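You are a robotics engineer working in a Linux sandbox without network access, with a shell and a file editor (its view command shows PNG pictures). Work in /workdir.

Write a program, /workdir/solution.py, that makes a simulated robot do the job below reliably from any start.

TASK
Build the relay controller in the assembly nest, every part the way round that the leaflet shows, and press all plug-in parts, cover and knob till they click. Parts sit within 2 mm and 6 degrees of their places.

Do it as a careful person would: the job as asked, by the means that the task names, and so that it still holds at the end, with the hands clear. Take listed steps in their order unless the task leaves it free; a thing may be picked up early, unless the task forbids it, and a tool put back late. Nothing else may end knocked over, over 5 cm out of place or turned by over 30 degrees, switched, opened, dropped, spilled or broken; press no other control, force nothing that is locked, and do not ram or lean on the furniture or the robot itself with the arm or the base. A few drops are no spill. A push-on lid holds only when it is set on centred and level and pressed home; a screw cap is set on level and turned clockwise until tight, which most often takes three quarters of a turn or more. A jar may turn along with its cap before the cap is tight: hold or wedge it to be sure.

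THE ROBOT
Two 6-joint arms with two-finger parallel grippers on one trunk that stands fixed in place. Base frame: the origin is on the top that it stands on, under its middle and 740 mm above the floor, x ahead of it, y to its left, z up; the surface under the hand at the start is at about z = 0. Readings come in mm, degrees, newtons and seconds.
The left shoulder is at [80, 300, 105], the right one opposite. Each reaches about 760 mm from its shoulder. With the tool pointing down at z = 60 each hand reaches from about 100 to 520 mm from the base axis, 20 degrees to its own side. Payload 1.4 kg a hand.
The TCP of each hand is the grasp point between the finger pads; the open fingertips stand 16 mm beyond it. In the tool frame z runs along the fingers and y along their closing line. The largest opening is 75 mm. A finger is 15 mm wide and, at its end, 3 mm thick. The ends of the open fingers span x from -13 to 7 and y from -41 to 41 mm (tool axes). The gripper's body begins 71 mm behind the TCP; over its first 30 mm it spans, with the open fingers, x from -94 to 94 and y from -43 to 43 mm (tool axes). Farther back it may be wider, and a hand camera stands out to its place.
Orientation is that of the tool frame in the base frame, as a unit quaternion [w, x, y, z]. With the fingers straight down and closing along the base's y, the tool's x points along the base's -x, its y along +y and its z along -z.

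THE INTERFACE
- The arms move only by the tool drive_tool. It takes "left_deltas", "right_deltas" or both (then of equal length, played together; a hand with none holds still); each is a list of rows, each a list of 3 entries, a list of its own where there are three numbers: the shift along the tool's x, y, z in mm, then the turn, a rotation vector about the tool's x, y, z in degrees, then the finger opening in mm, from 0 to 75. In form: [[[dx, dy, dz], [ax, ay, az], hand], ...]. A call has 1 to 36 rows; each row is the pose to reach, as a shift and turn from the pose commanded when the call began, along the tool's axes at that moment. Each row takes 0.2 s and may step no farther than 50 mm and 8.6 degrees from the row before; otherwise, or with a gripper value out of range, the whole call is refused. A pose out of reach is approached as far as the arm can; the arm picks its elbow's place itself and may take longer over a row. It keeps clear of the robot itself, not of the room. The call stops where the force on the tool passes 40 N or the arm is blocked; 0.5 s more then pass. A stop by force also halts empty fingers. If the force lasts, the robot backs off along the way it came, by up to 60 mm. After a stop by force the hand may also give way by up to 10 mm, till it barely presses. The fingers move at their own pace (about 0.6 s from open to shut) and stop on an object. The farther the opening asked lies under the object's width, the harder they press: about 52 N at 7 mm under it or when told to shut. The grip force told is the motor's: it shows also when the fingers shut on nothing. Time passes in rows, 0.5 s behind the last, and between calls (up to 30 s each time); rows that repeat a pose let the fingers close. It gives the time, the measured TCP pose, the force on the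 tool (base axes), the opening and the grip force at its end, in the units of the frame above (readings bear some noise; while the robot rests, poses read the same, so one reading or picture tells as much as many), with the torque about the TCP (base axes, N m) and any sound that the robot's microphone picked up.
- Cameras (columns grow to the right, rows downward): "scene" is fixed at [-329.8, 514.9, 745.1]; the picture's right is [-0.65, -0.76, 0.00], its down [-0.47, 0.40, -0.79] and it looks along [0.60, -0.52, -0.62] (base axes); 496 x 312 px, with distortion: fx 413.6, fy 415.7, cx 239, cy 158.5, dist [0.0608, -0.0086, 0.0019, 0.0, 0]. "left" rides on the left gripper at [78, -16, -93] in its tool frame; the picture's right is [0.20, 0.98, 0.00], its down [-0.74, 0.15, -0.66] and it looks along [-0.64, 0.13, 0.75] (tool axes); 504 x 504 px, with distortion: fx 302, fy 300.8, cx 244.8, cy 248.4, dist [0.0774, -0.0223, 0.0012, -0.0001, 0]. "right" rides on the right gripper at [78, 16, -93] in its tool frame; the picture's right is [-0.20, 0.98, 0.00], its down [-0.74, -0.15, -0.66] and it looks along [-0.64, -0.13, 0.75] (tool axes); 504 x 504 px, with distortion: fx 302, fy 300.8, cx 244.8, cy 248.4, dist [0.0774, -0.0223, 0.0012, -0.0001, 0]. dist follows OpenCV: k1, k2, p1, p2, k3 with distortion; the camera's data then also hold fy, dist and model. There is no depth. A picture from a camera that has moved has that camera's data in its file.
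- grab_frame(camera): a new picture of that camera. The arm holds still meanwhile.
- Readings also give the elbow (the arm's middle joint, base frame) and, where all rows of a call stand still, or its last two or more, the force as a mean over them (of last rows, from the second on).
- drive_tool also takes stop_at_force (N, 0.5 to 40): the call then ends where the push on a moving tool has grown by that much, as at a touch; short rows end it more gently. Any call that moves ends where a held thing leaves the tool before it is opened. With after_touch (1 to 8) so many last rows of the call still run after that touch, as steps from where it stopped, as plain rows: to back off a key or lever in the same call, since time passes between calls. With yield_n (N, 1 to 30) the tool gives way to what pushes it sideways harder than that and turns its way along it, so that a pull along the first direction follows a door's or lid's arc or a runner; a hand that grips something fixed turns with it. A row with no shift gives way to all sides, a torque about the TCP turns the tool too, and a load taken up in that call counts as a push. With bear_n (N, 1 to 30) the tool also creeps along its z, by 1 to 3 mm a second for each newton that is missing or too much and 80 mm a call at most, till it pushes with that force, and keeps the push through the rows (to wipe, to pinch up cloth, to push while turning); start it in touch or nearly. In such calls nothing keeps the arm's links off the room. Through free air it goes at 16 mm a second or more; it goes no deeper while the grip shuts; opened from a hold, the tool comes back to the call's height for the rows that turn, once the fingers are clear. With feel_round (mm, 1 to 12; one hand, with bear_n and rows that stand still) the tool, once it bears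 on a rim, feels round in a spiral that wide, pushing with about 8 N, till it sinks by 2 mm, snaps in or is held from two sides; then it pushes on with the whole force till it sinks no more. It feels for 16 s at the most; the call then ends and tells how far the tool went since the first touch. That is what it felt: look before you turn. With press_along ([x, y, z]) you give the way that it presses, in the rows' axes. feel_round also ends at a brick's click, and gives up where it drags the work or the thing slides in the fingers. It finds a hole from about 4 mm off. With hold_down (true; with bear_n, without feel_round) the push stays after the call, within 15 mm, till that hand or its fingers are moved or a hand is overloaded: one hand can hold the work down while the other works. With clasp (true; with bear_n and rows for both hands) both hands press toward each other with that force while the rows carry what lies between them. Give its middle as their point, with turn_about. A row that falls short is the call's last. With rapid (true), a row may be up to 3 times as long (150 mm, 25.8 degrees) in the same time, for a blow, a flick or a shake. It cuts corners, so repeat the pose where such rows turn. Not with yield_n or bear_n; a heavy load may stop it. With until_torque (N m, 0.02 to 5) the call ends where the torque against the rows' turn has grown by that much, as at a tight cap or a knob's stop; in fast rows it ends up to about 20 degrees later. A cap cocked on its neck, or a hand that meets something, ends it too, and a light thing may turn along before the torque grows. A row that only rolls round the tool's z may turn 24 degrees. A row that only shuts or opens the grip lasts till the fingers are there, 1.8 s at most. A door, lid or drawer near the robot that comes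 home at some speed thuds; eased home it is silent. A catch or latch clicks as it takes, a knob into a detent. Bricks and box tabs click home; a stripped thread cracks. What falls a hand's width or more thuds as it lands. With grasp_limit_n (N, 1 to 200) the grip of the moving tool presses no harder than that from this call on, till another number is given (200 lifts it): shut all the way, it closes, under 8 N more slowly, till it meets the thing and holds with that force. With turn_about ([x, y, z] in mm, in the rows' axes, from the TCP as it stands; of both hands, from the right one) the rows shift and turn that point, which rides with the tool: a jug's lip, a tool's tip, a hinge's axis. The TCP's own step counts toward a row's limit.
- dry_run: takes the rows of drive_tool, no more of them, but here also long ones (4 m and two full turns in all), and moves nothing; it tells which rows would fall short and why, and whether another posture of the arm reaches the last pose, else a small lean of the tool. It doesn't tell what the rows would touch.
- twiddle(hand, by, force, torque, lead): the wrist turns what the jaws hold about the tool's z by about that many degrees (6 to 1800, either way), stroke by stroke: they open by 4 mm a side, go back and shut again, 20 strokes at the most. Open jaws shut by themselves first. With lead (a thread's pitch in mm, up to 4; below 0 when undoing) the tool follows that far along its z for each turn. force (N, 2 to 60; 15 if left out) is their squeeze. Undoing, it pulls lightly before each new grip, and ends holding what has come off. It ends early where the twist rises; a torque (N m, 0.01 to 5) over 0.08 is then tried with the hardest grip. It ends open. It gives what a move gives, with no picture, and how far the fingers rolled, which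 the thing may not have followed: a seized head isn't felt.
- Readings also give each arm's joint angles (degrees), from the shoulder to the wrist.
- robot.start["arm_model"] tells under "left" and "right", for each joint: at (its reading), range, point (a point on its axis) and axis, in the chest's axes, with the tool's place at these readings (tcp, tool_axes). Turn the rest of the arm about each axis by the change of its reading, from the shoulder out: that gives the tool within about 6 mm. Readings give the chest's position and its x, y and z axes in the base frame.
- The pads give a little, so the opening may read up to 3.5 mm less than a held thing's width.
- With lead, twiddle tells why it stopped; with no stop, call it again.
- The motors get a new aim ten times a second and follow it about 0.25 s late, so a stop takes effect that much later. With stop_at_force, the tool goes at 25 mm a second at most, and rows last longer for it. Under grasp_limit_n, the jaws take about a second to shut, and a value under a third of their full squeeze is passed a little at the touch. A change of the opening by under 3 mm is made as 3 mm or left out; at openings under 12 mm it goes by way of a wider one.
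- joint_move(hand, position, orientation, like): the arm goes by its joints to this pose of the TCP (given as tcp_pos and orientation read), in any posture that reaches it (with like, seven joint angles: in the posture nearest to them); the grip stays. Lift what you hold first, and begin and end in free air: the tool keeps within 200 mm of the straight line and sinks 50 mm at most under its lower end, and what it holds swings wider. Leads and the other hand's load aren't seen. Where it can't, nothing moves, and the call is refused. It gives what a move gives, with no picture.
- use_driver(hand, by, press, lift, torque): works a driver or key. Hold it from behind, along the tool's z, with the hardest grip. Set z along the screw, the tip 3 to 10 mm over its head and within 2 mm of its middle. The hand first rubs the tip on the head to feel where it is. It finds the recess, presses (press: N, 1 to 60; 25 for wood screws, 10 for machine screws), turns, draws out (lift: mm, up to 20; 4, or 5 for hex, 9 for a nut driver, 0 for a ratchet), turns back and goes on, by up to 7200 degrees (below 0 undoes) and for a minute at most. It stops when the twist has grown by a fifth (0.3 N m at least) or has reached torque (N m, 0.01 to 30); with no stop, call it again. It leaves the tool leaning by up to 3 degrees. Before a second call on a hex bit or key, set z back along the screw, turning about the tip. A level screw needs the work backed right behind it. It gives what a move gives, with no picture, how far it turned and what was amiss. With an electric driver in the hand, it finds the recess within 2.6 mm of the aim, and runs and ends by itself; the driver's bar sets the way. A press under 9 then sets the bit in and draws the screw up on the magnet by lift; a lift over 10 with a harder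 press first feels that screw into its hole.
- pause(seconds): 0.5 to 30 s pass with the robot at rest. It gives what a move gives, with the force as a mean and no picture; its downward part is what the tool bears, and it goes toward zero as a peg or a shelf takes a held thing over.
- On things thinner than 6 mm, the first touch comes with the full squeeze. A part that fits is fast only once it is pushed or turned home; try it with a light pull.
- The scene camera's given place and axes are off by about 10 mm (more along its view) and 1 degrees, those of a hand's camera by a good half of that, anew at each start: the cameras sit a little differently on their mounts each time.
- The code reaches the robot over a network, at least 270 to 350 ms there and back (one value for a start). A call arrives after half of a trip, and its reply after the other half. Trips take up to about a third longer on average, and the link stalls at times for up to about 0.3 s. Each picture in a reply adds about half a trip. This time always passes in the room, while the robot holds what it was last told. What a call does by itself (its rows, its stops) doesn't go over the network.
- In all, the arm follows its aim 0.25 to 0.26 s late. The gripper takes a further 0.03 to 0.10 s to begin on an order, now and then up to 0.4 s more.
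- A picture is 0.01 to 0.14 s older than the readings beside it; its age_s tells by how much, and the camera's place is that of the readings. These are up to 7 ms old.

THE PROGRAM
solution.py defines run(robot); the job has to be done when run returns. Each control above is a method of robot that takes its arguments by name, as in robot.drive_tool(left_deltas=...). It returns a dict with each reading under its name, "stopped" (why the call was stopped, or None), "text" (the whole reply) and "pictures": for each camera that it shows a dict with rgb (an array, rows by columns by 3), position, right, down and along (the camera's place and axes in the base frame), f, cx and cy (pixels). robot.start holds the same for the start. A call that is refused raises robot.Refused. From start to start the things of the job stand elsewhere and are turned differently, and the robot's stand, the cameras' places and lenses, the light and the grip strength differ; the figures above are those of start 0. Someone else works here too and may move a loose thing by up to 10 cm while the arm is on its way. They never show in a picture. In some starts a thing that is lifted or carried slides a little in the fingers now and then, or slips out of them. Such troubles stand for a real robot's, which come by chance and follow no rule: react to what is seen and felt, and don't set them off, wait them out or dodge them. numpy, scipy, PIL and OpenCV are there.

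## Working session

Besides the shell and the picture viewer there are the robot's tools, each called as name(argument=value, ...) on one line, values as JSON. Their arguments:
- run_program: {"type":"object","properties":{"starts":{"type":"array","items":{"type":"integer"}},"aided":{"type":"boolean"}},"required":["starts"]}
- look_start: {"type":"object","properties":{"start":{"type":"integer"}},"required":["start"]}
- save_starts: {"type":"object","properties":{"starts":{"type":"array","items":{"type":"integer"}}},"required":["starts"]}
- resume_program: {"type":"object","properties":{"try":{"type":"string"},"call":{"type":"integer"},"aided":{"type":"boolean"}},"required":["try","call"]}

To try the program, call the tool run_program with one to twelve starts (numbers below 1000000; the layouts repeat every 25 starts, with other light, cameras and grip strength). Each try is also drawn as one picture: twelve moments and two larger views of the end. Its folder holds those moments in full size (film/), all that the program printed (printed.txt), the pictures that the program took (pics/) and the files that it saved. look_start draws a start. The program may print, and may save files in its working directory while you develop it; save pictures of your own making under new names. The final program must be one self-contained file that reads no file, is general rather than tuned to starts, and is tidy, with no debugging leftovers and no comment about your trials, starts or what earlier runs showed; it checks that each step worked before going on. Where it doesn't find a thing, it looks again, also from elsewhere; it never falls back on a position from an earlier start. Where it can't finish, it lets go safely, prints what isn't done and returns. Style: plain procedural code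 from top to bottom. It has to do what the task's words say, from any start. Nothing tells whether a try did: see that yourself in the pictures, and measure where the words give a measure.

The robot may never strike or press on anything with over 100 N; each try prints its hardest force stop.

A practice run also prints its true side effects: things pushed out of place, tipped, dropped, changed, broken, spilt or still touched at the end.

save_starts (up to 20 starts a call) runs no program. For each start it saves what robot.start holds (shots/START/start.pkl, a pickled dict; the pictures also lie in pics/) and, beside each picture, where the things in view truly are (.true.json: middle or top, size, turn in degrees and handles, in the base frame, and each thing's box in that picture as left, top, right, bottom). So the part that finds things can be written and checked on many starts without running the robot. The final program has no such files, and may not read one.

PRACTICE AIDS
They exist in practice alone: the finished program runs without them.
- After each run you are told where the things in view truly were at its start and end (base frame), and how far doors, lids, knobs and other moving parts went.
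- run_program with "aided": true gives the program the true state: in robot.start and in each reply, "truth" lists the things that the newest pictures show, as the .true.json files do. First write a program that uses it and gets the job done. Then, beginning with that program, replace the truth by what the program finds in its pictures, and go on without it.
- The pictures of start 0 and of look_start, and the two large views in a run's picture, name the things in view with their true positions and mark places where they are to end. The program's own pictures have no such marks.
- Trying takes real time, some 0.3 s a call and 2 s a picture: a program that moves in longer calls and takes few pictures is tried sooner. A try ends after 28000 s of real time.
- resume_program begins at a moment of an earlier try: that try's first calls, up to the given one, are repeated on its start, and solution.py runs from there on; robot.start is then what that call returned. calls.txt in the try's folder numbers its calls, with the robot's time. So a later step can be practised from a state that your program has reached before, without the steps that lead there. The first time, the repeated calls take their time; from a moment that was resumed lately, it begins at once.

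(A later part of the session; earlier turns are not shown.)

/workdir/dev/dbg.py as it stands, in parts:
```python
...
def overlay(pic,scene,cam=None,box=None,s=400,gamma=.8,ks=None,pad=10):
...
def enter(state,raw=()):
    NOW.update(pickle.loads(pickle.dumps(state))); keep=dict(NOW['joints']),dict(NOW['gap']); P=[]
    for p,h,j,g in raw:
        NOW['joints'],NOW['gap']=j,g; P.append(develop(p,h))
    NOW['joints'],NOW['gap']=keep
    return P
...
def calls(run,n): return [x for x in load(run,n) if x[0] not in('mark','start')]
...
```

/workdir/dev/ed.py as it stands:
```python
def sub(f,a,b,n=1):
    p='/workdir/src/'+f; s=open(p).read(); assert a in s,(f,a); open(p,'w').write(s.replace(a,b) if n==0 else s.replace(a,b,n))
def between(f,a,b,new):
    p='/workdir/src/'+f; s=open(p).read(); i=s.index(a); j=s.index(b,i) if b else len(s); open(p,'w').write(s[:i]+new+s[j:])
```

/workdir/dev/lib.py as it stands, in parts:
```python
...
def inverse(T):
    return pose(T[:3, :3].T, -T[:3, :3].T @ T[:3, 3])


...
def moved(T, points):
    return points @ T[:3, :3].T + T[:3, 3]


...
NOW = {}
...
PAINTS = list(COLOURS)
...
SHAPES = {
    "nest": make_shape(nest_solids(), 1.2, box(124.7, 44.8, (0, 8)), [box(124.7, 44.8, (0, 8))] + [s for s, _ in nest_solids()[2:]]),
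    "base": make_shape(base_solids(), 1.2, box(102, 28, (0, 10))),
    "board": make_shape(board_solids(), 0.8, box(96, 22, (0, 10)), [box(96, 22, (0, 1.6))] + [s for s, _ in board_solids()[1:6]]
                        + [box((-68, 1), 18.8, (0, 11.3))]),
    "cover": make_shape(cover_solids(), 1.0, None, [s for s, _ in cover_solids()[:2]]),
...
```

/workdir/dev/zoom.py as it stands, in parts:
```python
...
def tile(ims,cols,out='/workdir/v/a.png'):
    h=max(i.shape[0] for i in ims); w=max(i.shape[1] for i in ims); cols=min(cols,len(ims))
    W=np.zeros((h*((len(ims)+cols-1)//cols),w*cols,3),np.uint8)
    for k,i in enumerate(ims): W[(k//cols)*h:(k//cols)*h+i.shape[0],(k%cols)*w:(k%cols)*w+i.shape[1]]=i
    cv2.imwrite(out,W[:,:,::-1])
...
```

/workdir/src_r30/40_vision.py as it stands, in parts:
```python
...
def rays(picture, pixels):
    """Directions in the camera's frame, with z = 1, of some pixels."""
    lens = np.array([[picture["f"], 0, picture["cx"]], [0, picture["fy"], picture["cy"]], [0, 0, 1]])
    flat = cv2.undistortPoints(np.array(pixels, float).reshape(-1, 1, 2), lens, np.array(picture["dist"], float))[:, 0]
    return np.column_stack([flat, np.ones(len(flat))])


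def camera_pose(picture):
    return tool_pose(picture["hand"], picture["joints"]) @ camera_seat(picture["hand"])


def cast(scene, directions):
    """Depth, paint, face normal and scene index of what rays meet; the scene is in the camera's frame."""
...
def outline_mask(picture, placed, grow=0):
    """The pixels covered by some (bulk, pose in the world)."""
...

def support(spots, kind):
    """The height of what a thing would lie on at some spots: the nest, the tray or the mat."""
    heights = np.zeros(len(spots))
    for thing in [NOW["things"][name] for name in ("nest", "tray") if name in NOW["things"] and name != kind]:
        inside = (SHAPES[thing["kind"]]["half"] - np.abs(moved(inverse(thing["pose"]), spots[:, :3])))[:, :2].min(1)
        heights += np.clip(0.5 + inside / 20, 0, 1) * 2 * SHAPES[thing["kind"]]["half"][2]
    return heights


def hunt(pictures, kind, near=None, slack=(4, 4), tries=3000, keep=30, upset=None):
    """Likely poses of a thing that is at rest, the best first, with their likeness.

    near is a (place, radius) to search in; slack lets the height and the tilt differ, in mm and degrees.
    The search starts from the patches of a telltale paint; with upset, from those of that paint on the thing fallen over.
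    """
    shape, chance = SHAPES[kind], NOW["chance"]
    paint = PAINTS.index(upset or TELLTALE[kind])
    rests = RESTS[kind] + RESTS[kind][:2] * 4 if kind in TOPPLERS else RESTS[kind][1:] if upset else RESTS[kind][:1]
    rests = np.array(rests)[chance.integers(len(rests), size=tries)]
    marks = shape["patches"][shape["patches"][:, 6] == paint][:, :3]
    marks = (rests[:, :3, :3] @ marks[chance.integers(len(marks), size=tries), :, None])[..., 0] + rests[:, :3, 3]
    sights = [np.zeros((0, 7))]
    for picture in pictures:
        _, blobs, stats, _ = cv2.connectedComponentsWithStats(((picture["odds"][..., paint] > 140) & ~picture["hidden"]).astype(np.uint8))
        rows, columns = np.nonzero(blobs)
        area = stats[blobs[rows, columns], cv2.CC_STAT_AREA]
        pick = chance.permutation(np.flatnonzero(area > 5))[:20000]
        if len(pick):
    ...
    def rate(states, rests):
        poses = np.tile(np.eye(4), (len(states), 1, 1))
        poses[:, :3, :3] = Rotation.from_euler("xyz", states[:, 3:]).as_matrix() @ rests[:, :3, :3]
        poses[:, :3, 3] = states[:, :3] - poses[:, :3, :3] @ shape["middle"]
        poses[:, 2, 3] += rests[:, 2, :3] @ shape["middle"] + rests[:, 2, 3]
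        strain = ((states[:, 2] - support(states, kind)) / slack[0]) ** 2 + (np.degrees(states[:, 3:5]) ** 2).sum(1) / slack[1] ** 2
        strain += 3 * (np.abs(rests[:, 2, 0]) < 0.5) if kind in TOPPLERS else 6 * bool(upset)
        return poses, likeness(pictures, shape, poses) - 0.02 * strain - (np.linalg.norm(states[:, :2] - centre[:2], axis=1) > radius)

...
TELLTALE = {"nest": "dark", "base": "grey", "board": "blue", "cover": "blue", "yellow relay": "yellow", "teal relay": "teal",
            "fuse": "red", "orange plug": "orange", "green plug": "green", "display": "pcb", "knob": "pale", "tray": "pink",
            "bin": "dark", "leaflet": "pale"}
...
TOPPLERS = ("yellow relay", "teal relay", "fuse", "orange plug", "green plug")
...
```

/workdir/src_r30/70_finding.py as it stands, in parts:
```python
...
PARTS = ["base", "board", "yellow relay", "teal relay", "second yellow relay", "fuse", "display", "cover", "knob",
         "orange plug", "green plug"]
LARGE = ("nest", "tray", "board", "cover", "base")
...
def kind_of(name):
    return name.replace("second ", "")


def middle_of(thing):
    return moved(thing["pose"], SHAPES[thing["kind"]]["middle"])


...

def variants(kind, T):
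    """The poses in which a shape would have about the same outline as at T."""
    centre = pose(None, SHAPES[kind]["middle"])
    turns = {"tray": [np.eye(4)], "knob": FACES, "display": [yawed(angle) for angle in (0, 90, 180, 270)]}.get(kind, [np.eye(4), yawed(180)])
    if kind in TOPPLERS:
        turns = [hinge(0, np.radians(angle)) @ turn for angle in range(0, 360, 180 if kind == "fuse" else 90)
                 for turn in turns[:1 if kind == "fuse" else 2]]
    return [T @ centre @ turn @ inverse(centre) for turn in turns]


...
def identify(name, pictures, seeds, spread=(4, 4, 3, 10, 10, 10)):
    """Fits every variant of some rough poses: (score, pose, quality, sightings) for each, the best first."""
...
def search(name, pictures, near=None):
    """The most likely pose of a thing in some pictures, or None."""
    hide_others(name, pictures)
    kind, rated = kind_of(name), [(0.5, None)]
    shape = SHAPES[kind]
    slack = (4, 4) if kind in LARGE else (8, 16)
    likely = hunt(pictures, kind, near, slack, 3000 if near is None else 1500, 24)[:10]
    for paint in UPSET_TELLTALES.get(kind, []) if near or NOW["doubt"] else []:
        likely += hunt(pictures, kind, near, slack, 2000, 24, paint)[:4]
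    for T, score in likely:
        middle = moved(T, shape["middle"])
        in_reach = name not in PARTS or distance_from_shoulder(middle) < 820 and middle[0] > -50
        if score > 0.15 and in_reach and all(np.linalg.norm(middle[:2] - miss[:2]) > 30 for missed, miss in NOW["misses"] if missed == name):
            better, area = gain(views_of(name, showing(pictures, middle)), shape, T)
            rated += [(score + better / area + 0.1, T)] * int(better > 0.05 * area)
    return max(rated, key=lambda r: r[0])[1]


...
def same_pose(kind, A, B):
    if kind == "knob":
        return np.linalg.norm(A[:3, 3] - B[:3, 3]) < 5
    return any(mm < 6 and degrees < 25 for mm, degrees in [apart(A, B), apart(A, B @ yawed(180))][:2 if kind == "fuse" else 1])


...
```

```bash
cd /workdir/dev; python - <<'E'
from ed import *
between('40_vision.py','def support(spots, kind):','def hunt(','''def support(spots, kind):
    """About the height of what a thing would lie on at some spots: the nest or what is built in it, the tray or the mat."""
    heights = np.zeros(len(spots))
    for thing in NOW["things"].values():
        shape = SHAPES[thing["kind"]]
        if thing["built"] or thing["kind"] in {"nest", "tray"} - {kind}:
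            inside = (shape["half"] - np.abs(moved(inverse(thing["pose"]), spots[:, :3])))[:, :2].min(1)
            top = thing["pose"][2, 3] * thing["built"] + shape["middle"][2] + shape["half"][2]
            heights = np.maximum(heights, np.clip(0.5 + inside / 20, 0, 1) * top)
    return heights


''')
sub('40_vision.py','keep=30, upset=None):','keep=30, upset=None, askew=False):')
sub('40_vision.py','''on the thing fallen over.
''','''on the thing fallen over.
    With askew, the thing may lean any way.
''')
sub('40_vision.py','''    marks = shape["patches"][shape''','''    if askew:
        rests[:, :3, :3] = Rotation.from_quat(chance.normal(size=(tries, 4))).as_matrix()
        rests[:, 2, 3] = -(rests[:, 2, :3] @ shape["dots"][::10, :3].T).min(1)
    marks = shape["patches"][shape''')
sub('40_vision.py','''strain += 3 * (np.abs(rests[:, 2, 0]) < 0.5) if kind in TOPPLERS else 6 * bool(upset)''','''strain += 6 if upset or askew else 3 * (np.abs(rests[:, 2, 0]) < 0.5) * (kind in TOPPLERS)''')
sub('70_finding.py','''def variants(kind, T):''','''def bare_assembly(name, pictures):
    """Hides of the nest and of what is built in it only what is coloured like the named part, which may have fallen onto it."""
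    kind, things = kind_of(name), NOW["things"].values()
    fixed = [t for t in things if t["built"] or t["kind"] == "nest"]
    loose = [(SHAPES[t["kind"]]["bulk"], t["pose"]) for t in things if not t["built"] and t["name"] not in (name, "nest", "tray")]
    alike = [PAINTS.index(paint) for paint in {"base": ["dark"], "knob": ["dark"]}.get(kind, [TELLTALE[kind]])]
    for picture in pictures:
        back = inverse(camera_pose(picture))
        _, paint, _, owner = cast([(SHAPES[t["kind"]], back @ t["pose"]) for t in fixed], rays(picture, np.mgrid[1:504:3, 1:504:3].T))
        same, solid = (cv2.dilate(np.kron(mask.reshape(168, 168), np.ones((3, 3), np.uint8)), np.ones((7, 7), np.uint8))
                       for mask in (np.isin(paint, alike), owner >= 0))
        picture["hidden"] = picture["robot"] | outline_mask(picture, loose, 1) | (same > 0)
        picture["ground"] = np.maximum(picture["ground"], solid * np.uint8(200))


def variants(kind, T):''')
sub('70_finding.py','''    for T, score in likely:
        middle = moved''','''    if NOW["doubt"] and name in PARTS:
        bare_assembly(name, pictures)
        around = near or (middle_of(NOW["things"]["nest"]), 150)
        likely += hunt(pictures, kind, around, (12, 16), 4000, 40, "dark" if kind == "knob" else None, kind not in LARGE)[:6]
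    for T, score in likely:
        middle = moved''')
E
cd ..; ./build.sh; cd dev; python - <<'E'
from dbg import *
M=marks(30,603); L=calls(30,603)
st=next(m for m in M if m[1]==191)[2]; raw=next(m for m in M if m[1]>191)[3]
P=enter(st,raw[:10]); NOW['doubt']=24; NOW['fumbles']=[]; name='yellow relay'; th=NOW['things'][name]; mid=middle_of(th); print(mid)
ims=[]
for idx in ([0],[1],[5],[8],[0,1],[0,5],[5,8]):
    g=[P[i] for i in idx]; t0=time.time()
    T=search(name,g,(mid,125)); t1=time.time()-t0
    if T is None: print(idx,None); continue
    R=identify(name,g,[T]); s,F,q,_=R[0]; lead=s-max([r[0] for r in R if not same_pose(name,r[1],F)],default=-1e3)
    print(idx,'%.1fs'%t1,moved(T,SHAPES[name]['middle']),T[2,:3],'->',moved(F,SHAPES[name]['middle']),F[2,:3],'q %.2f lead %.0f'%(q,lead))
    ims.append(overlay(g[-1],[(SHAPES[name],F)],s=350,pad=25))
tile(ims,4)
E
```

```text
[410.89 200.84  37.78]
[0] 0.2s [418.22 207.69  29.98] [0.2  0.98 0.08] -> [417.56 208.03  33.18] [0.51 0.84 0.18] q 0.68 lead 13
[1] 0.2s [468.97 152.01   8.75] [ 0.97 -0.19 -0.15] -> [466.17 150.97   8.84] [0.95 0.31 0.09] q 0.58 lead 10
[5] 0.2s [417.44 199.97  29.52] [ 0.19 -0.96  0.19] -> [414.86 201.51  28.47] [ 0.08  0.98 -0.18] q 0.60 lead 44
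[8] 0.2s [426.34 205.37  35.37] [ 0.6  -0.67  0.43] -> [427.48 203.71  38.  ] [ 0.67 -0.5   0.55] q 0.60 lead 3
[0, 1] 0.3s [419.78 209.33  30.23] [-0.85  0.17 -0.5 ] -> [418.81 207.56  30.7 ] [0.93 0.15 0.34] q 0.83 lead 173
[0, 5] 0.3s [414.66 207.81  37.01] [0.19 0.98 0.11] -> [416.04 208.49  35.45] [0.43 0.89 0.18] q 0.60 lead 22
[5, 8] 0.3s [416.72 212.99  26.26] [ 0.91 -0.04 -0.4 ] -> [420.05 207.88  30.12] [-0.93 -0.16  0.34] q 0.79 lead 3
```

View /workdir/v/a.png

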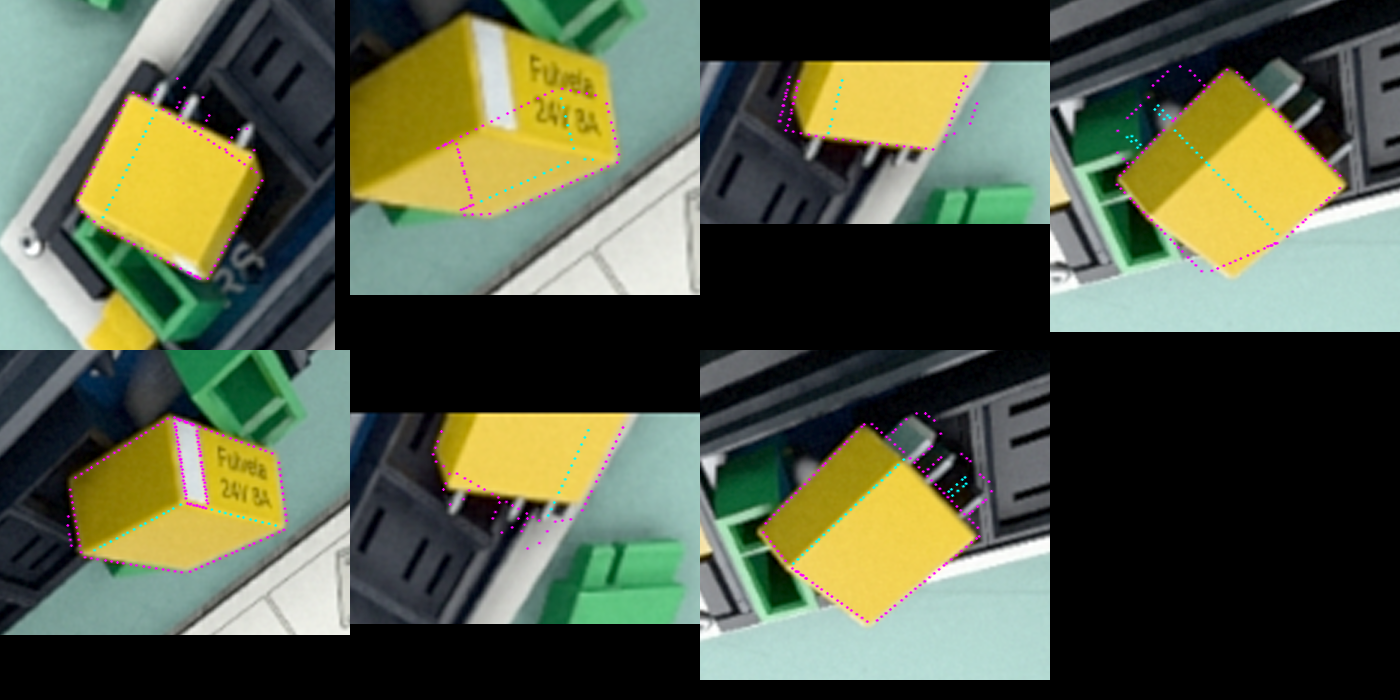

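```bash
cd /workdir; ls; wc -l src/*.py; diff -r src src_r30; cat build.sh
```

```text
build.sh
dbg.txt
dev
exp
pics
runs
shots
solution.py
src
src_ctx5
src_ctx6
src_r20
src_r21
src_r22
src_r24
src_r25
src_r30
start0
v
    92 src/10_geometry.py
   188 src/20_arms.py
   197 src/30_shapes.py
    83 src/35_bulk.py
   428 src/40_vision.py
    84 src/50_calibration.py
   217 src/60_motion.py
   344 src/70_finding.py
   243 src/80_planning.py
   172 src/85_handling.py
   328 src/90_job.py
  2376 total
diff -r src/40_vision.py src_r30/40_vision.py
335c335
<     """About the height of what a thing would lie on at some spots: the nest or what is built in it, the tray or the mat."""
---
>     """The height of what a thing would lie on at some spots: the nest, the tray or the mat."""
337,342c337,339
<     for thing in NOW["things"].values():
<         shape = SHAPES[thing["kind"]]
<         if thing["built"] or thing["kind"] in {"nest", "tray"} - {kind}:
<             inside = (shape["half"] - np.abs(moved(inverse(thing["pose"]), spots[:, :3])))[:, :2].min(1)
<             top = thing["pose"][2, 3] * thing["built"] + shape["middle"][2] + shape["half"][2]
<             heights = np.maximum(heights, np.clip(0.5 + inside / 20, 0, 1) * top)
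---
>     for thing in [NOW["things"][name] for name in ("nest", "tray") if name in NOW["things"] and name != kind]:
>         inside = (SHAPES[thing["kind"]]["half"] - np.abs(moved(inverse(thing["pose"]), spots[:, :3])))[:, :2].min(1)
>         heights += np.clip(0.5 + inside / 20, 0, 1) * 2 * SHAPES[thing["kind"]]["half"][2]
346c343
< def hunt(pictures, kind, near=None, slack=(4, 4), tries=3000, keep=30, upset=None, askew=False):
---
> def hunt(pictures, kind, near=None, slack=(4, 4), tries=3000, keep=30, upset=None):
351d347
<     With askew, the thing may lean any way.
357,359d352
<     if askew:
<         rests[:, :3, :3] = Rotation.from_quat(chance.normal(size=(tries, 4))).as_matrix()
<         rests[:, 2, 3] = -(rests[:, 2, :3] @ shape["dots"][::10, :3].T).min(1)
393c386
<         strain += 6 if upset or askew else 3 * (np.abs(rests[:, 2, 0]) < 0.5) * (kind in TOPPLERS)
---
>         strain += 3 * (np.abs(rests[:, 2, 0]) < 0.5) if kind in TOPPLERS else 6 * bool(upset)
diff -r src/70_finding.py src_r30/70_finding.py
66,80d65
< def bare_assembly(name, pictures):
<     """Hides of the nest and of what is built in it only what is coloured like the named part, which may have fallen onto it."""
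<     kind, things = kind_of(name), NOW["things"].values()
<     fixed = [t for t in things if t["built"] or t["kind"] == "nest"]
<     loose = [(SHAPES[t["kind"]]["bulk"], t["pose"]) for t in things if not t["built"] and t["name"] not in (name, "nest", "tray")]
<     alike = [PAINTS.index(paint) for paint in {"base": ["dark"], "knob": ["dark"]}.get(kind, [TELLTALE[kind]])]
<     for picture in pictures:
<         back = inverse(camera_pose(picture))
<         _, paint, _, owner = cast([(SHAPES[t["kind"]], back @ t["pose"]) for t in fixed], rays(picture, np.mgrid[1:504:3, 1:504:3].T))
<         same, solid = (cv2.dilate(np.kron(mask.reshape(168, 168), np.ones((3, 3), np.uint8)), np.ones((7, 7), np.uint8))
<                        for mask in (np.isin(paint, alike), owner >= 0))
<         picture["hidden"] = picture["robot"] | outline_mask(picture, loose, 1) | (same > 0)
<         picture["ground"] = np.maximum(picture["ground"], solid * np.uint8(200))
< 
< 
140,143d124
<     if NOW["doubt"] and name in PARTS:
<         bare_assembly(name, pictures)
<         around = near or (middle_of(NOW["things"]["nest"]), 150)
<         likely += hunt(pictures, kind, around, (12, 16), 4000, 40, "dark" if kind == "knob" else None, kind not in LARGE)[:6]
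#!/bin/bash
# build.sh [experiment file]  -> lib.py (library only) and solution.py
cd /workdir
python - "$@" <<'P'
import glob,sys
lib='\n\n'.join(open(f).read() for f in sorted(glob.glob('src/*.py')))
open("dev/lib.py","w").write(lib+"\n\nLOUD=[]\ndef say(*a): LOUD and print(*a)\ndef mark(*a): pass\n")
import re
if sys.argv[1:]==['final']: lib=''.join(l for l in lib.splitlines(True) if not re.match(r'\s*(say|mark)\(',l))
if len(sys.argv)>1: open('solution.py','w').write(lib if sys.argv[1]=='final' else lib+'\n\n'+open('dev/logger.py').read()+'\n\n'+open(sys.argv[1]).read())
P
```

```bash
cd /workdir; cat src/70_finding.py
```

```text
# ---------------------------------------------------------------- finding things
# A thing is a dict: its name, kind and pose, the pose in which it would rest at the origin, whether it lies
# flat on the mat, its grip (its pose in the tool frame) while it is held, and whether it is built in.

PARTS = ["base", "board", "yellow relay", "teal relay", "second yellow relay", "fuse", "display", "cover", "knob",
         "orange plug", "green plug"]
LARGE = ("nest", "tray", "board", "cover", "base")
SURVEY = np.radians([[0, -22, 110, 80, 90, 0], [-15, -25, 120, 75, 120, -110], [-35, -35, 110, 80, 75, 60],
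                     [-10, -20, 95, 80, 80, 75], [-10, -10, 80, 80, 55, 110], [-5, -30, 115, 80, 45, 90]])


def kind_of(name):
    return name.replace("second ", "")


def middle_of(thing):
    return moved(thing["pose"], SHAPES[thing["kind"]]["middle"])


def is_upset(thing):
    """Whether a thing lies on its side or on its top."""
    return thing["kind"] in TOPPLERS or thing["pose"][2, 2] < 0.6


def record(name, T, sightings=(), flat=False):
    """Notes a thing at a new place, with what some views told of it."""
    kind = kind_of(name)
    rest = max(RESTS[kind], key=lambda rest: rest[2, :3] @ T[2, :3])
    thing = NOW["things"][name] = dict(name=name, kind=kind, pose=T, rest=rest, flat=flat, built=False)
    NOW["sightings"] += [dict(s, thing=thing) for s in sightings if s["found"] > 0.55 * s["sought"] and s["found"] > 15]
    return thing


def views_of(names, pictures):
    """Views in which all but the named thing or things make up the scene."""
    scene = [(SHAPES[t["kind"]], t["pose"]) for t in NOW["things"].values() if t["name"] not in np.atleast_1d(names)]
    views = []
    for picture in pictures:
        hands = [(finger_shape(gap), tool_pose(hand, q)) for hand, (q, gap) in picture["hands"].items()]
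        hands += [(PALM, tool_pose(OTHER[picture["hand"]]))] * bool(NOW["held"])
        views.append((picture, camera_pose(picture), scene + hands))
    return views


def showing(pictures, point, margin=10):
    """Those pictures in which a point may show."""
    kept = []
    for picture in pictures:
        seen = moved(inverse(camera_pose(picture)), point)
        column, row = project(picture, seen).astype(int)
        if seen[2] > 30 and margin <= min(column, row) and max(column, row) < 504 - margin and not picture["robot"][row, column]:
            kept.append(picture)
    return kept


def hide_others(name, pictures):
    """Hides the known things, so that they aren't taken for the named one."""
    known = [(MARK if t["kind"] == "nest" and name not in LARGE else SHAPES[t["kind"]]["bulk"], t["pose"])
             for t in NOW["things"].values() if t["name"] != name and t["kind"] != "tray"]
    low = [(SHAPES[kind]["bulk"], NOW["things"][kind]["pose"]) for kind in ("nest", "tray") if kind in NOW["things"] and kind != name]
    for picture in pictures:
        picture["hidden"] = picture["robot"] | outline_mask(picture, known, 1)
        picture["ground"] = np.maximum(picture["odds"][..., 0], outline_mask(picture, low, 1) * np.uint8(200))


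def bare_assembly(name, pictures):
    """Hides of the nest and of what is built in it only what is coloured like the named part, which may have fallen onto it."""
    kind, things = kind_of(name), NOW["things"].values()
    fixed = [t for t in things if t["built"] or t["kind"] == "nest"]
    loose = [(SHAPES[t["kind"]]["bulk"], t["pose"]) for t in things if not t["built"] and t["name"] not in (name, "nest", "tray")]
    alike = [PAINTS.index(paint) for paint in {"base": ["dark"], "knob": ["dark"]}.get(kind, [TELLTALE[kind]])]
    for picture in pictures:
        back = inverse(camera_pose(picture))
        _, paint, _, owner = cast([(SHAPES[t["kind"]], back @ t["pose"]) for t in fixed], rays(picture, np.mgrid[1:504:3, 1:504:3].T))
        same, solid = (cv2.dilate(np.kron(mask.reshape(168, 168), np.ones((3, 3), np.uint8)), np.ones((7, 7), np.uint8))
                       for mask in (np.isin(paint, alike), owner >= 0))
        picture["hidden"] = picture["robot"] | outline_mask(picture, loose, 1) | (same > 0)
        picture["ground"] = np.maximum(picture["ground"], solid * np.uint8(200))


def variants(kind, T):
    """The poses in which a shape would have about the same outline as at T."""
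    centre = pose(None, SHAPES[kind]["middle"])
    turns = {"tray": [np.eye(4)], "knob": FACES, "display": [yawed(angle) for angle in (0, 90, 180, 270)]}.get(kind, [np.eye(4), yawed(180)])
    if kind in TOPPLERS:
        turns = [hinge(0, np.radians(angle)) @ turn for angle in range(0, 360, 180 if kind == "fuse" else 90)
                 for turn in turns[:1 if kind == "fuse" else 2]]
    return [T @ centre @ turn @ inverse(centre) for turn in turns]


def gain(views, shape, T):
    """Square mm of the pictures that a shape at T explains better than what lies behind it, and all that it covers."""
    total, area, step = 0.0, 1e-6, shape["radius"] / 22
    grid = np.mgrid[-25:26, -25:26].reshape(2, -1).T
    grid = grid[np.linalg.norm(grid, axis=1) < 25] * step
    for picture, camera, others in views:
        back = inverse(camera)
        centre = moved(back @ T, shape["middle"])
        points = centre + grid @ Rotation.align_vectors([centre], [(0, 0, 1)])[0].as_matrix().T[:2]
        pixels = project(picture, points)
        column, row = pixels.round().astype(int).clip(0, 503).T
        shown = (pixels > 0).all(1) & (pixels < 503).all(1) & (points[:, 2] > 20) & ~picture["robot"][row, column]
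        if shown.any():
            sights, odds = points[shown] / points[shown, 2:], picture["odds"][row[shown], column[shown]] / 255
            depth, paint, _, _ = cast([(shape, back @ T)], sights)
            behind, backdrop, _, _ = cast(overlapping(picture, [(s, back @ P) for s, P in others], pixels[shown]), sights)
            front = np.flatnonzero(depth < behind)
            total += (odds[front, paint[front]] - odds[front, backdrop[front]]).sum() * step ** 2
            area += len(front) * step ** 2
    return total, area


def edge_merit(sightings):
    """How well a fitted pose explains the edges of some views, on the scale of gain()."""
    return sum((s["found"] - 0.5 * s["sought"]) * s["seen"][2, 3] / 60 for s in sightings)


def identify(name, pictures, seeds, spread=(4, 4, 3, 10, 10, 10)):
    """Fits every variant of some rough poses: (score, pose, quality, sightings) for each, the best first."""
    kind, views = kind_of(name), views_of(name, pictures)
    shape, results = SHAPES[kind], []
    for k, seed in enumerate(seeds):
        if any(mm < 4 and degrees < 15 for T in seeds[:k] for mm, degrees in (apart(T, V) for V in variants(kind, seed))):
            continue
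        for start in variants(kind, seed):
            T, quality, sightings = fit(views, shape, start, spread, (5, 3, 1.8, 1.2, 0.8))
            results.append((gain(views, shape, T)[0] + edge_merit(sightings), T, quality, sightings))
    return sorted(results, key=lambda result: -result[0])


def search(name, pictures, near=None):
    """The most likely pose of a thing in some pictures, or None."""
    hide_others(name, pictures)
    kind, rated = kind_of(name), [(0.5, None)]
    shape = SHAPES[kind]
    slack = (4, 4) if kind in LARGE else (8, 16)
    likely = hunt(pictures, kind, near, slack, 3000 if near is None else 1500, 24)[:10]
    for paint in UPSET_TELLTALES.get(kind, []) if near or NOW["doubt"] else []:
        likely += hunt(pictures, kind, near, slack, 2000, 24, paint)[:4]
    if NOW["doubt"] and name in PARTS:
        bare_assembly(name, pictures)
        around = near or (middle_of(NOW["things"]["nest"]), 150)
        likely += hunt(pictures, kind, around, (12, 16), 4000, 40, "dark" if kind == "knob" else None, kind not in LARGE)[:6]
    for T, score in likely:
        middle = moved(T, shape["middle"])
        in_reach = name not in PARTS or distance_from_shoulder(middle) < 820 and middle[0] > -50
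        if score > 0.15 and in_reach and all(np.linalg.norm(middle[:2] - miss[:2]) > 30 for missed, miss in NOW["misses"] if missed == name):
            better, area = gain(views_of(name, showing(pictures, middle)), shape, T)
            rated += [(score + better / area + 0.1, T)] * int(better > 0.05 * area)
    return max(rated, key=lambda r: r[0])[1]


def find_large(name, pictures):
    """Finds a large thing in single pictures, while the arms' errors are still unknown."""
    hide_others(name, pictures)
    found = []
    for picture in pictures:
        seeds = [T for T, score in hunt([picture], name, slack=(15, 3), tries=1500, keep=15)[:2] if score > 0.25]
        for seed in seeds:
            best = identify(name, [picture], [seed], (10, 10, 15, 3, 3, 4))[0]
            if best[2] > 0.75:
                found.append(best)
                break
    alike = [[r for r in found if apart(r[1], T)[0] < 70 and apart(r[1], T)[1] < 15] for _, T, _, _ in found]
    best = max(alike, key=lambda group: sum(r[3][0]["found"] for r in group), default=None)
    if best:
        record(name, best[0][1], [r[3][0] for r in best], flat=True)


def find_leaflet(pictures):
    """The leaflet stands somewhere behind the nest, and faces it."""
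    hide_others("leaflet", pictures)
    T = NOW["things"]["nest"]["pose"] @ shift(y=300)
    for reach in (140, 25):
        steps = np.linspace(-reach, reach, 15)
        poses = np.array([T @ shift(x, y) @ yawed(turn) for x in steps for y in steps for turn in steps[1::3] / 20])
        scores = likeness(pictures, SHAPES["leaflet"], poses)
        T = poses[scores.argmax()]
    fitted, quality, _ = fit(views_of("leaflet", pictures), SHAPES["leaflet"], T, (10, 10, 1, 0.3, 0.3, 2), (9, 6, 4, 2.5, 1.4, 0.8), play=(2, 0, 0.5))
    record("leaflet", fitted if quality > 0.6 else T)


def survey():
    """Looks all round from safe postures, learns the arms' errors and notes everything that shows; tells if the nest does."""
    for hand in SIDE:
        calibrate_seat(develop(NOW["robot"].start["pictures"][hand], hand))
        restate(hand)
    for turn in (0, 8, -8):
        pictures = []
        for k, q in enumerate(SURVEY + np.radians([turn, 0, 0, 0, turn, 0])):
            send({hand: in_between(hand, [NOW["command"][hand], q]) for hand in SIDE}, 0 if k else 35)
            pictures += [snap(hand) for hand in SIDE]
        for picture in pictures[:2]:
            calibrate_seat(picture)
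        study(pictures)
        if "nest" in NOW["things"]:
            find_leaflet(pictures)
            gather(["bin"] + PARTS + ["second bin"], pictures)
            mark("survey")
            return True
    return False


def study(pictures):
    """Finds the large things, and from them the arms' errors."""
    for picture in pictures:
        cover_robot(picture)
    for name in LARGE:
        find_large(name, pictures)
    calibrate(8)
    for picture in pictures:
        cover_robot(picture)
    for name in [name for name in LARGE if name in NOW["things"]]:
        old = NOW["things"][name]
        _, T, _, _ = identify(name, pictures, [old["pose"]])[0]
        NOW["sightings"] = [s for s in NOW["sightings"] if s["thing"] is not old]
        record(name, T, [s for view in views_of(name, pictures) for s in fit([view], SHAPES[name], T, (3, 3, 3, 1, 1, 1))[2]
                         if s["found"] > 0.7 * s["sought"]], flat=True)
    calibrate(5)


def gather(names, pictures):
    """Notes those of the named things that are still missing where they most likely show."""
    for name in sorted(names, key=lambda name: name in ("display", "knob")):
        T = None if name in NOW["things"] else search(name, pictures)
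        if T is not None:
            record(name, T)


def refresh(picture, skip=None):
    """Learns from the nest in a new picture, and follows the loose things that have been moved."""
    nest = NOW["things"]["nest"]
    for sighting in fit(views_of("nest", [picture]), SHAPES["nest"], nest["pose"], (4, 4, 4, 1, 1, 1))[2]:
        if sighting["found"] > max(60, 0.7 * sighting["sought"]):
            NOW["sightings"].append(dict(sighting, thing=nest))
    for name, thing in list(NOW["things"].items()):
        loose = name in PARTS and name != skip and not thing["built"] and "grip" not in thing
        if loose and showing([picture], middle_of(thing), 30):
            shape = SHAPES[thing["kind"]]
            better, area = gain(views_of(name, [picture]), shape, thing["pose"])
            T = search(name, [picture], (middle_of(thing), 120)) if better < 0.1 * area and area > 100 else None
            if T is not None and np.linalg.norm(moved(T, shape["middle"]) - middle_of(thing)) > 8:
                record(name, T)


def same_pose(kind, A, B):
    if kind == "knob":
        return np.linalg.norm(A[:3, 3] - B[:3, 3]) < 5
    return any(mm < 6 and degrees < 25 for mm, degrees in [apart(A, B), apart(A, B @ yawed(180))][:2 if kind == "fuse" else 1])


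def levelled(thing, eye):
    """The pose at rest on the mat that looks most like a thing's pose from some place."""
    rest, middle, seen = thing["rest"], SHAPES[thing["kind"]]["middle"], middle_of(thing)
    place = eye + (seen - eye) * (moved(rest, middle)[2] - eye[2]) / (seen[2] - eye[2])
    turn = thing["pose"] @ inverse(rest)
    return hinge(2, np.arctan2(turn[1, 0] - turn[0, 1], turn[0, 0] + turn[1, 1]), place) @ pose(rest[:3, :3]) @ shift(*-middle)


def note_resting(name, pictures, T, quality, sightings):
    """Notes a thing that was fitted to some pictures; as lying flat if it touches nothing else and looks as good that way."""
    shape, thing = SHAPES[kind_of(name)], record(name, T)
    start = levelled(thing, camera_pose(pictures[-1])[:3, 3])
    flat = fit(views_of(name, pictures), shape, start, (4, 4, 3, 0.5, 0.5, 4), (5, 3, 1.8, 1.2, 0.8))
    free = leeway([(shape["bulk"], P) for P in (T, start, flat[0])], surroundings([thing], -50)) > 2
    say("   flat", free, "%.2f" % flat[1], flat[0][:3, 3].round(1), flat[0][2, :3].round(2))
    if free and flat[1] > quality - 0.1:
        record(name, flat[0], flat[2], abs(moved(flat[0], shape["middle"])[2] - moved(start, shape["middle"])[2]) < 5)
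    else:
        record(name, T, sightings)
    calibrate()


def tell_ends_apart(name, pictures, T):
    """For a large thing whose ends look nearly alike: by how much the likelier way round leads, and its fit that way."""
    shape, views = SHAPES[kind_of(name)], views_of(name, pictures)
    lead = gain(views, shape, T)[0] - gain(views, shape, T @ yawed(180))[0]
    return abs(lead), fit(views, shape, T @ yawed(180 * (lead < 0)), (3, 3, 3, 3, 3, 3), (1.8, 1.2, 0.8))


def examine(name):
    """Looks at a thing closely, from several sides, till its pose is beyond doubt; tells whether it was found."""
    kind, pictures, sides, blanks = kind_of(name), [], [], 0
    shape = SHAPES[kind]
    for _ in range(6):
        thing = NOW["things"][name]
        middle, top = middle_of(thing), thing["pose"][:3, 2] * is_upset(thing)

        def dislike(toward):
            likest = max([toward @ side for side in sides], default=0)
            return 400 * abs(toward[2] - (0.75 if sides else 0.9)) + 900 * max(0, likest - 0.65) - 200 * (toward @ top) * bool(sides)

        picture = look_at(middle, max(2.2 * shape["radius"], 150 if pictures else 190 + 50 * blanks), dislike)
        if picture is None:
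            return False
        sides.append(unit(camera_pose(picture)[:3, 3] - middle))
        refresh(picture, name)
        for group in [pictures + [picture], [picture]][:1 + bool(pictures)]:
            seed = search(name, group, (middle, 125))
            seeds = [thing["pose"]] + [seed] * (seed is not None)
            results = identify(name, group, seeds + [seeds[-1] @ shift(x) for x in (-36, -24, -12, 12, 24, 36) if name in LARGE])
            if any(s["view"] == len(group) - 1 and s["found"] > 0.42 * s["sought"] for s in results[0][3]):
                break
        else:
            say("  ", name, "blank %.2f" % results[0][2])
            blanks += 1
            if blanks > 1 + len(pictures):
                return False
            continue
        pictures = group
        score, T, quality, sightings = results[0]
        lead = score - max([r[0] for r in results if not same_pose(kind, r[1], T)], default=-1e3)
        if kind == "base":
            lead, (T, quality, sightings) = tell_ends_apart(name, pictures, T)
        say("  ", name, len(pictures), picture["hand"], "q %.2f lead %.0f" % (quality, lead), T[:3, 3].round(1), T[2, :3].round(2))
        if quality > 0.5 and lead > 30 and len(pictures) > 1:
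            note_resting(name, pictures, T, quality, sightings)
            return True
        record(name, T)
    return False


def look_around(name):
    """Searches the mat, spot by spot, for a thing that is missing."""
    nest = NOW["things"]["nest"]["pose"]
    spots = moved(nest, np.array([(x, y, 0.0) for y in (0, -170, 150, 290) for x in (0, 220, -220, 440, -440)]))
    for spot in spots[(spots[:, 0] > 30) & (np.linalg.norm(spots, axis=1) < 900)]:
        picture = look_at(spot + NOW["chance"].normal(0, 25, 3) * (1, 1, 0), 280)
        gather(PARTS, [picture] if picture else [])
        if name in NOW["things"]:
            return


def locate(name):
    """The named thing, with its pose just seen."""
    for _ in range(4):
        if name not in NOW["things"]:
            look_around(name)
        if name in NOW["things"]:
            if examine(name):
                return NOW["things"][name]
            NOW["misses"].append((name, middle_of(NOW["things"].pop(name))))
    NOW["misses"].clear()
    raise Trouble(f"the {name} can't be found")
```

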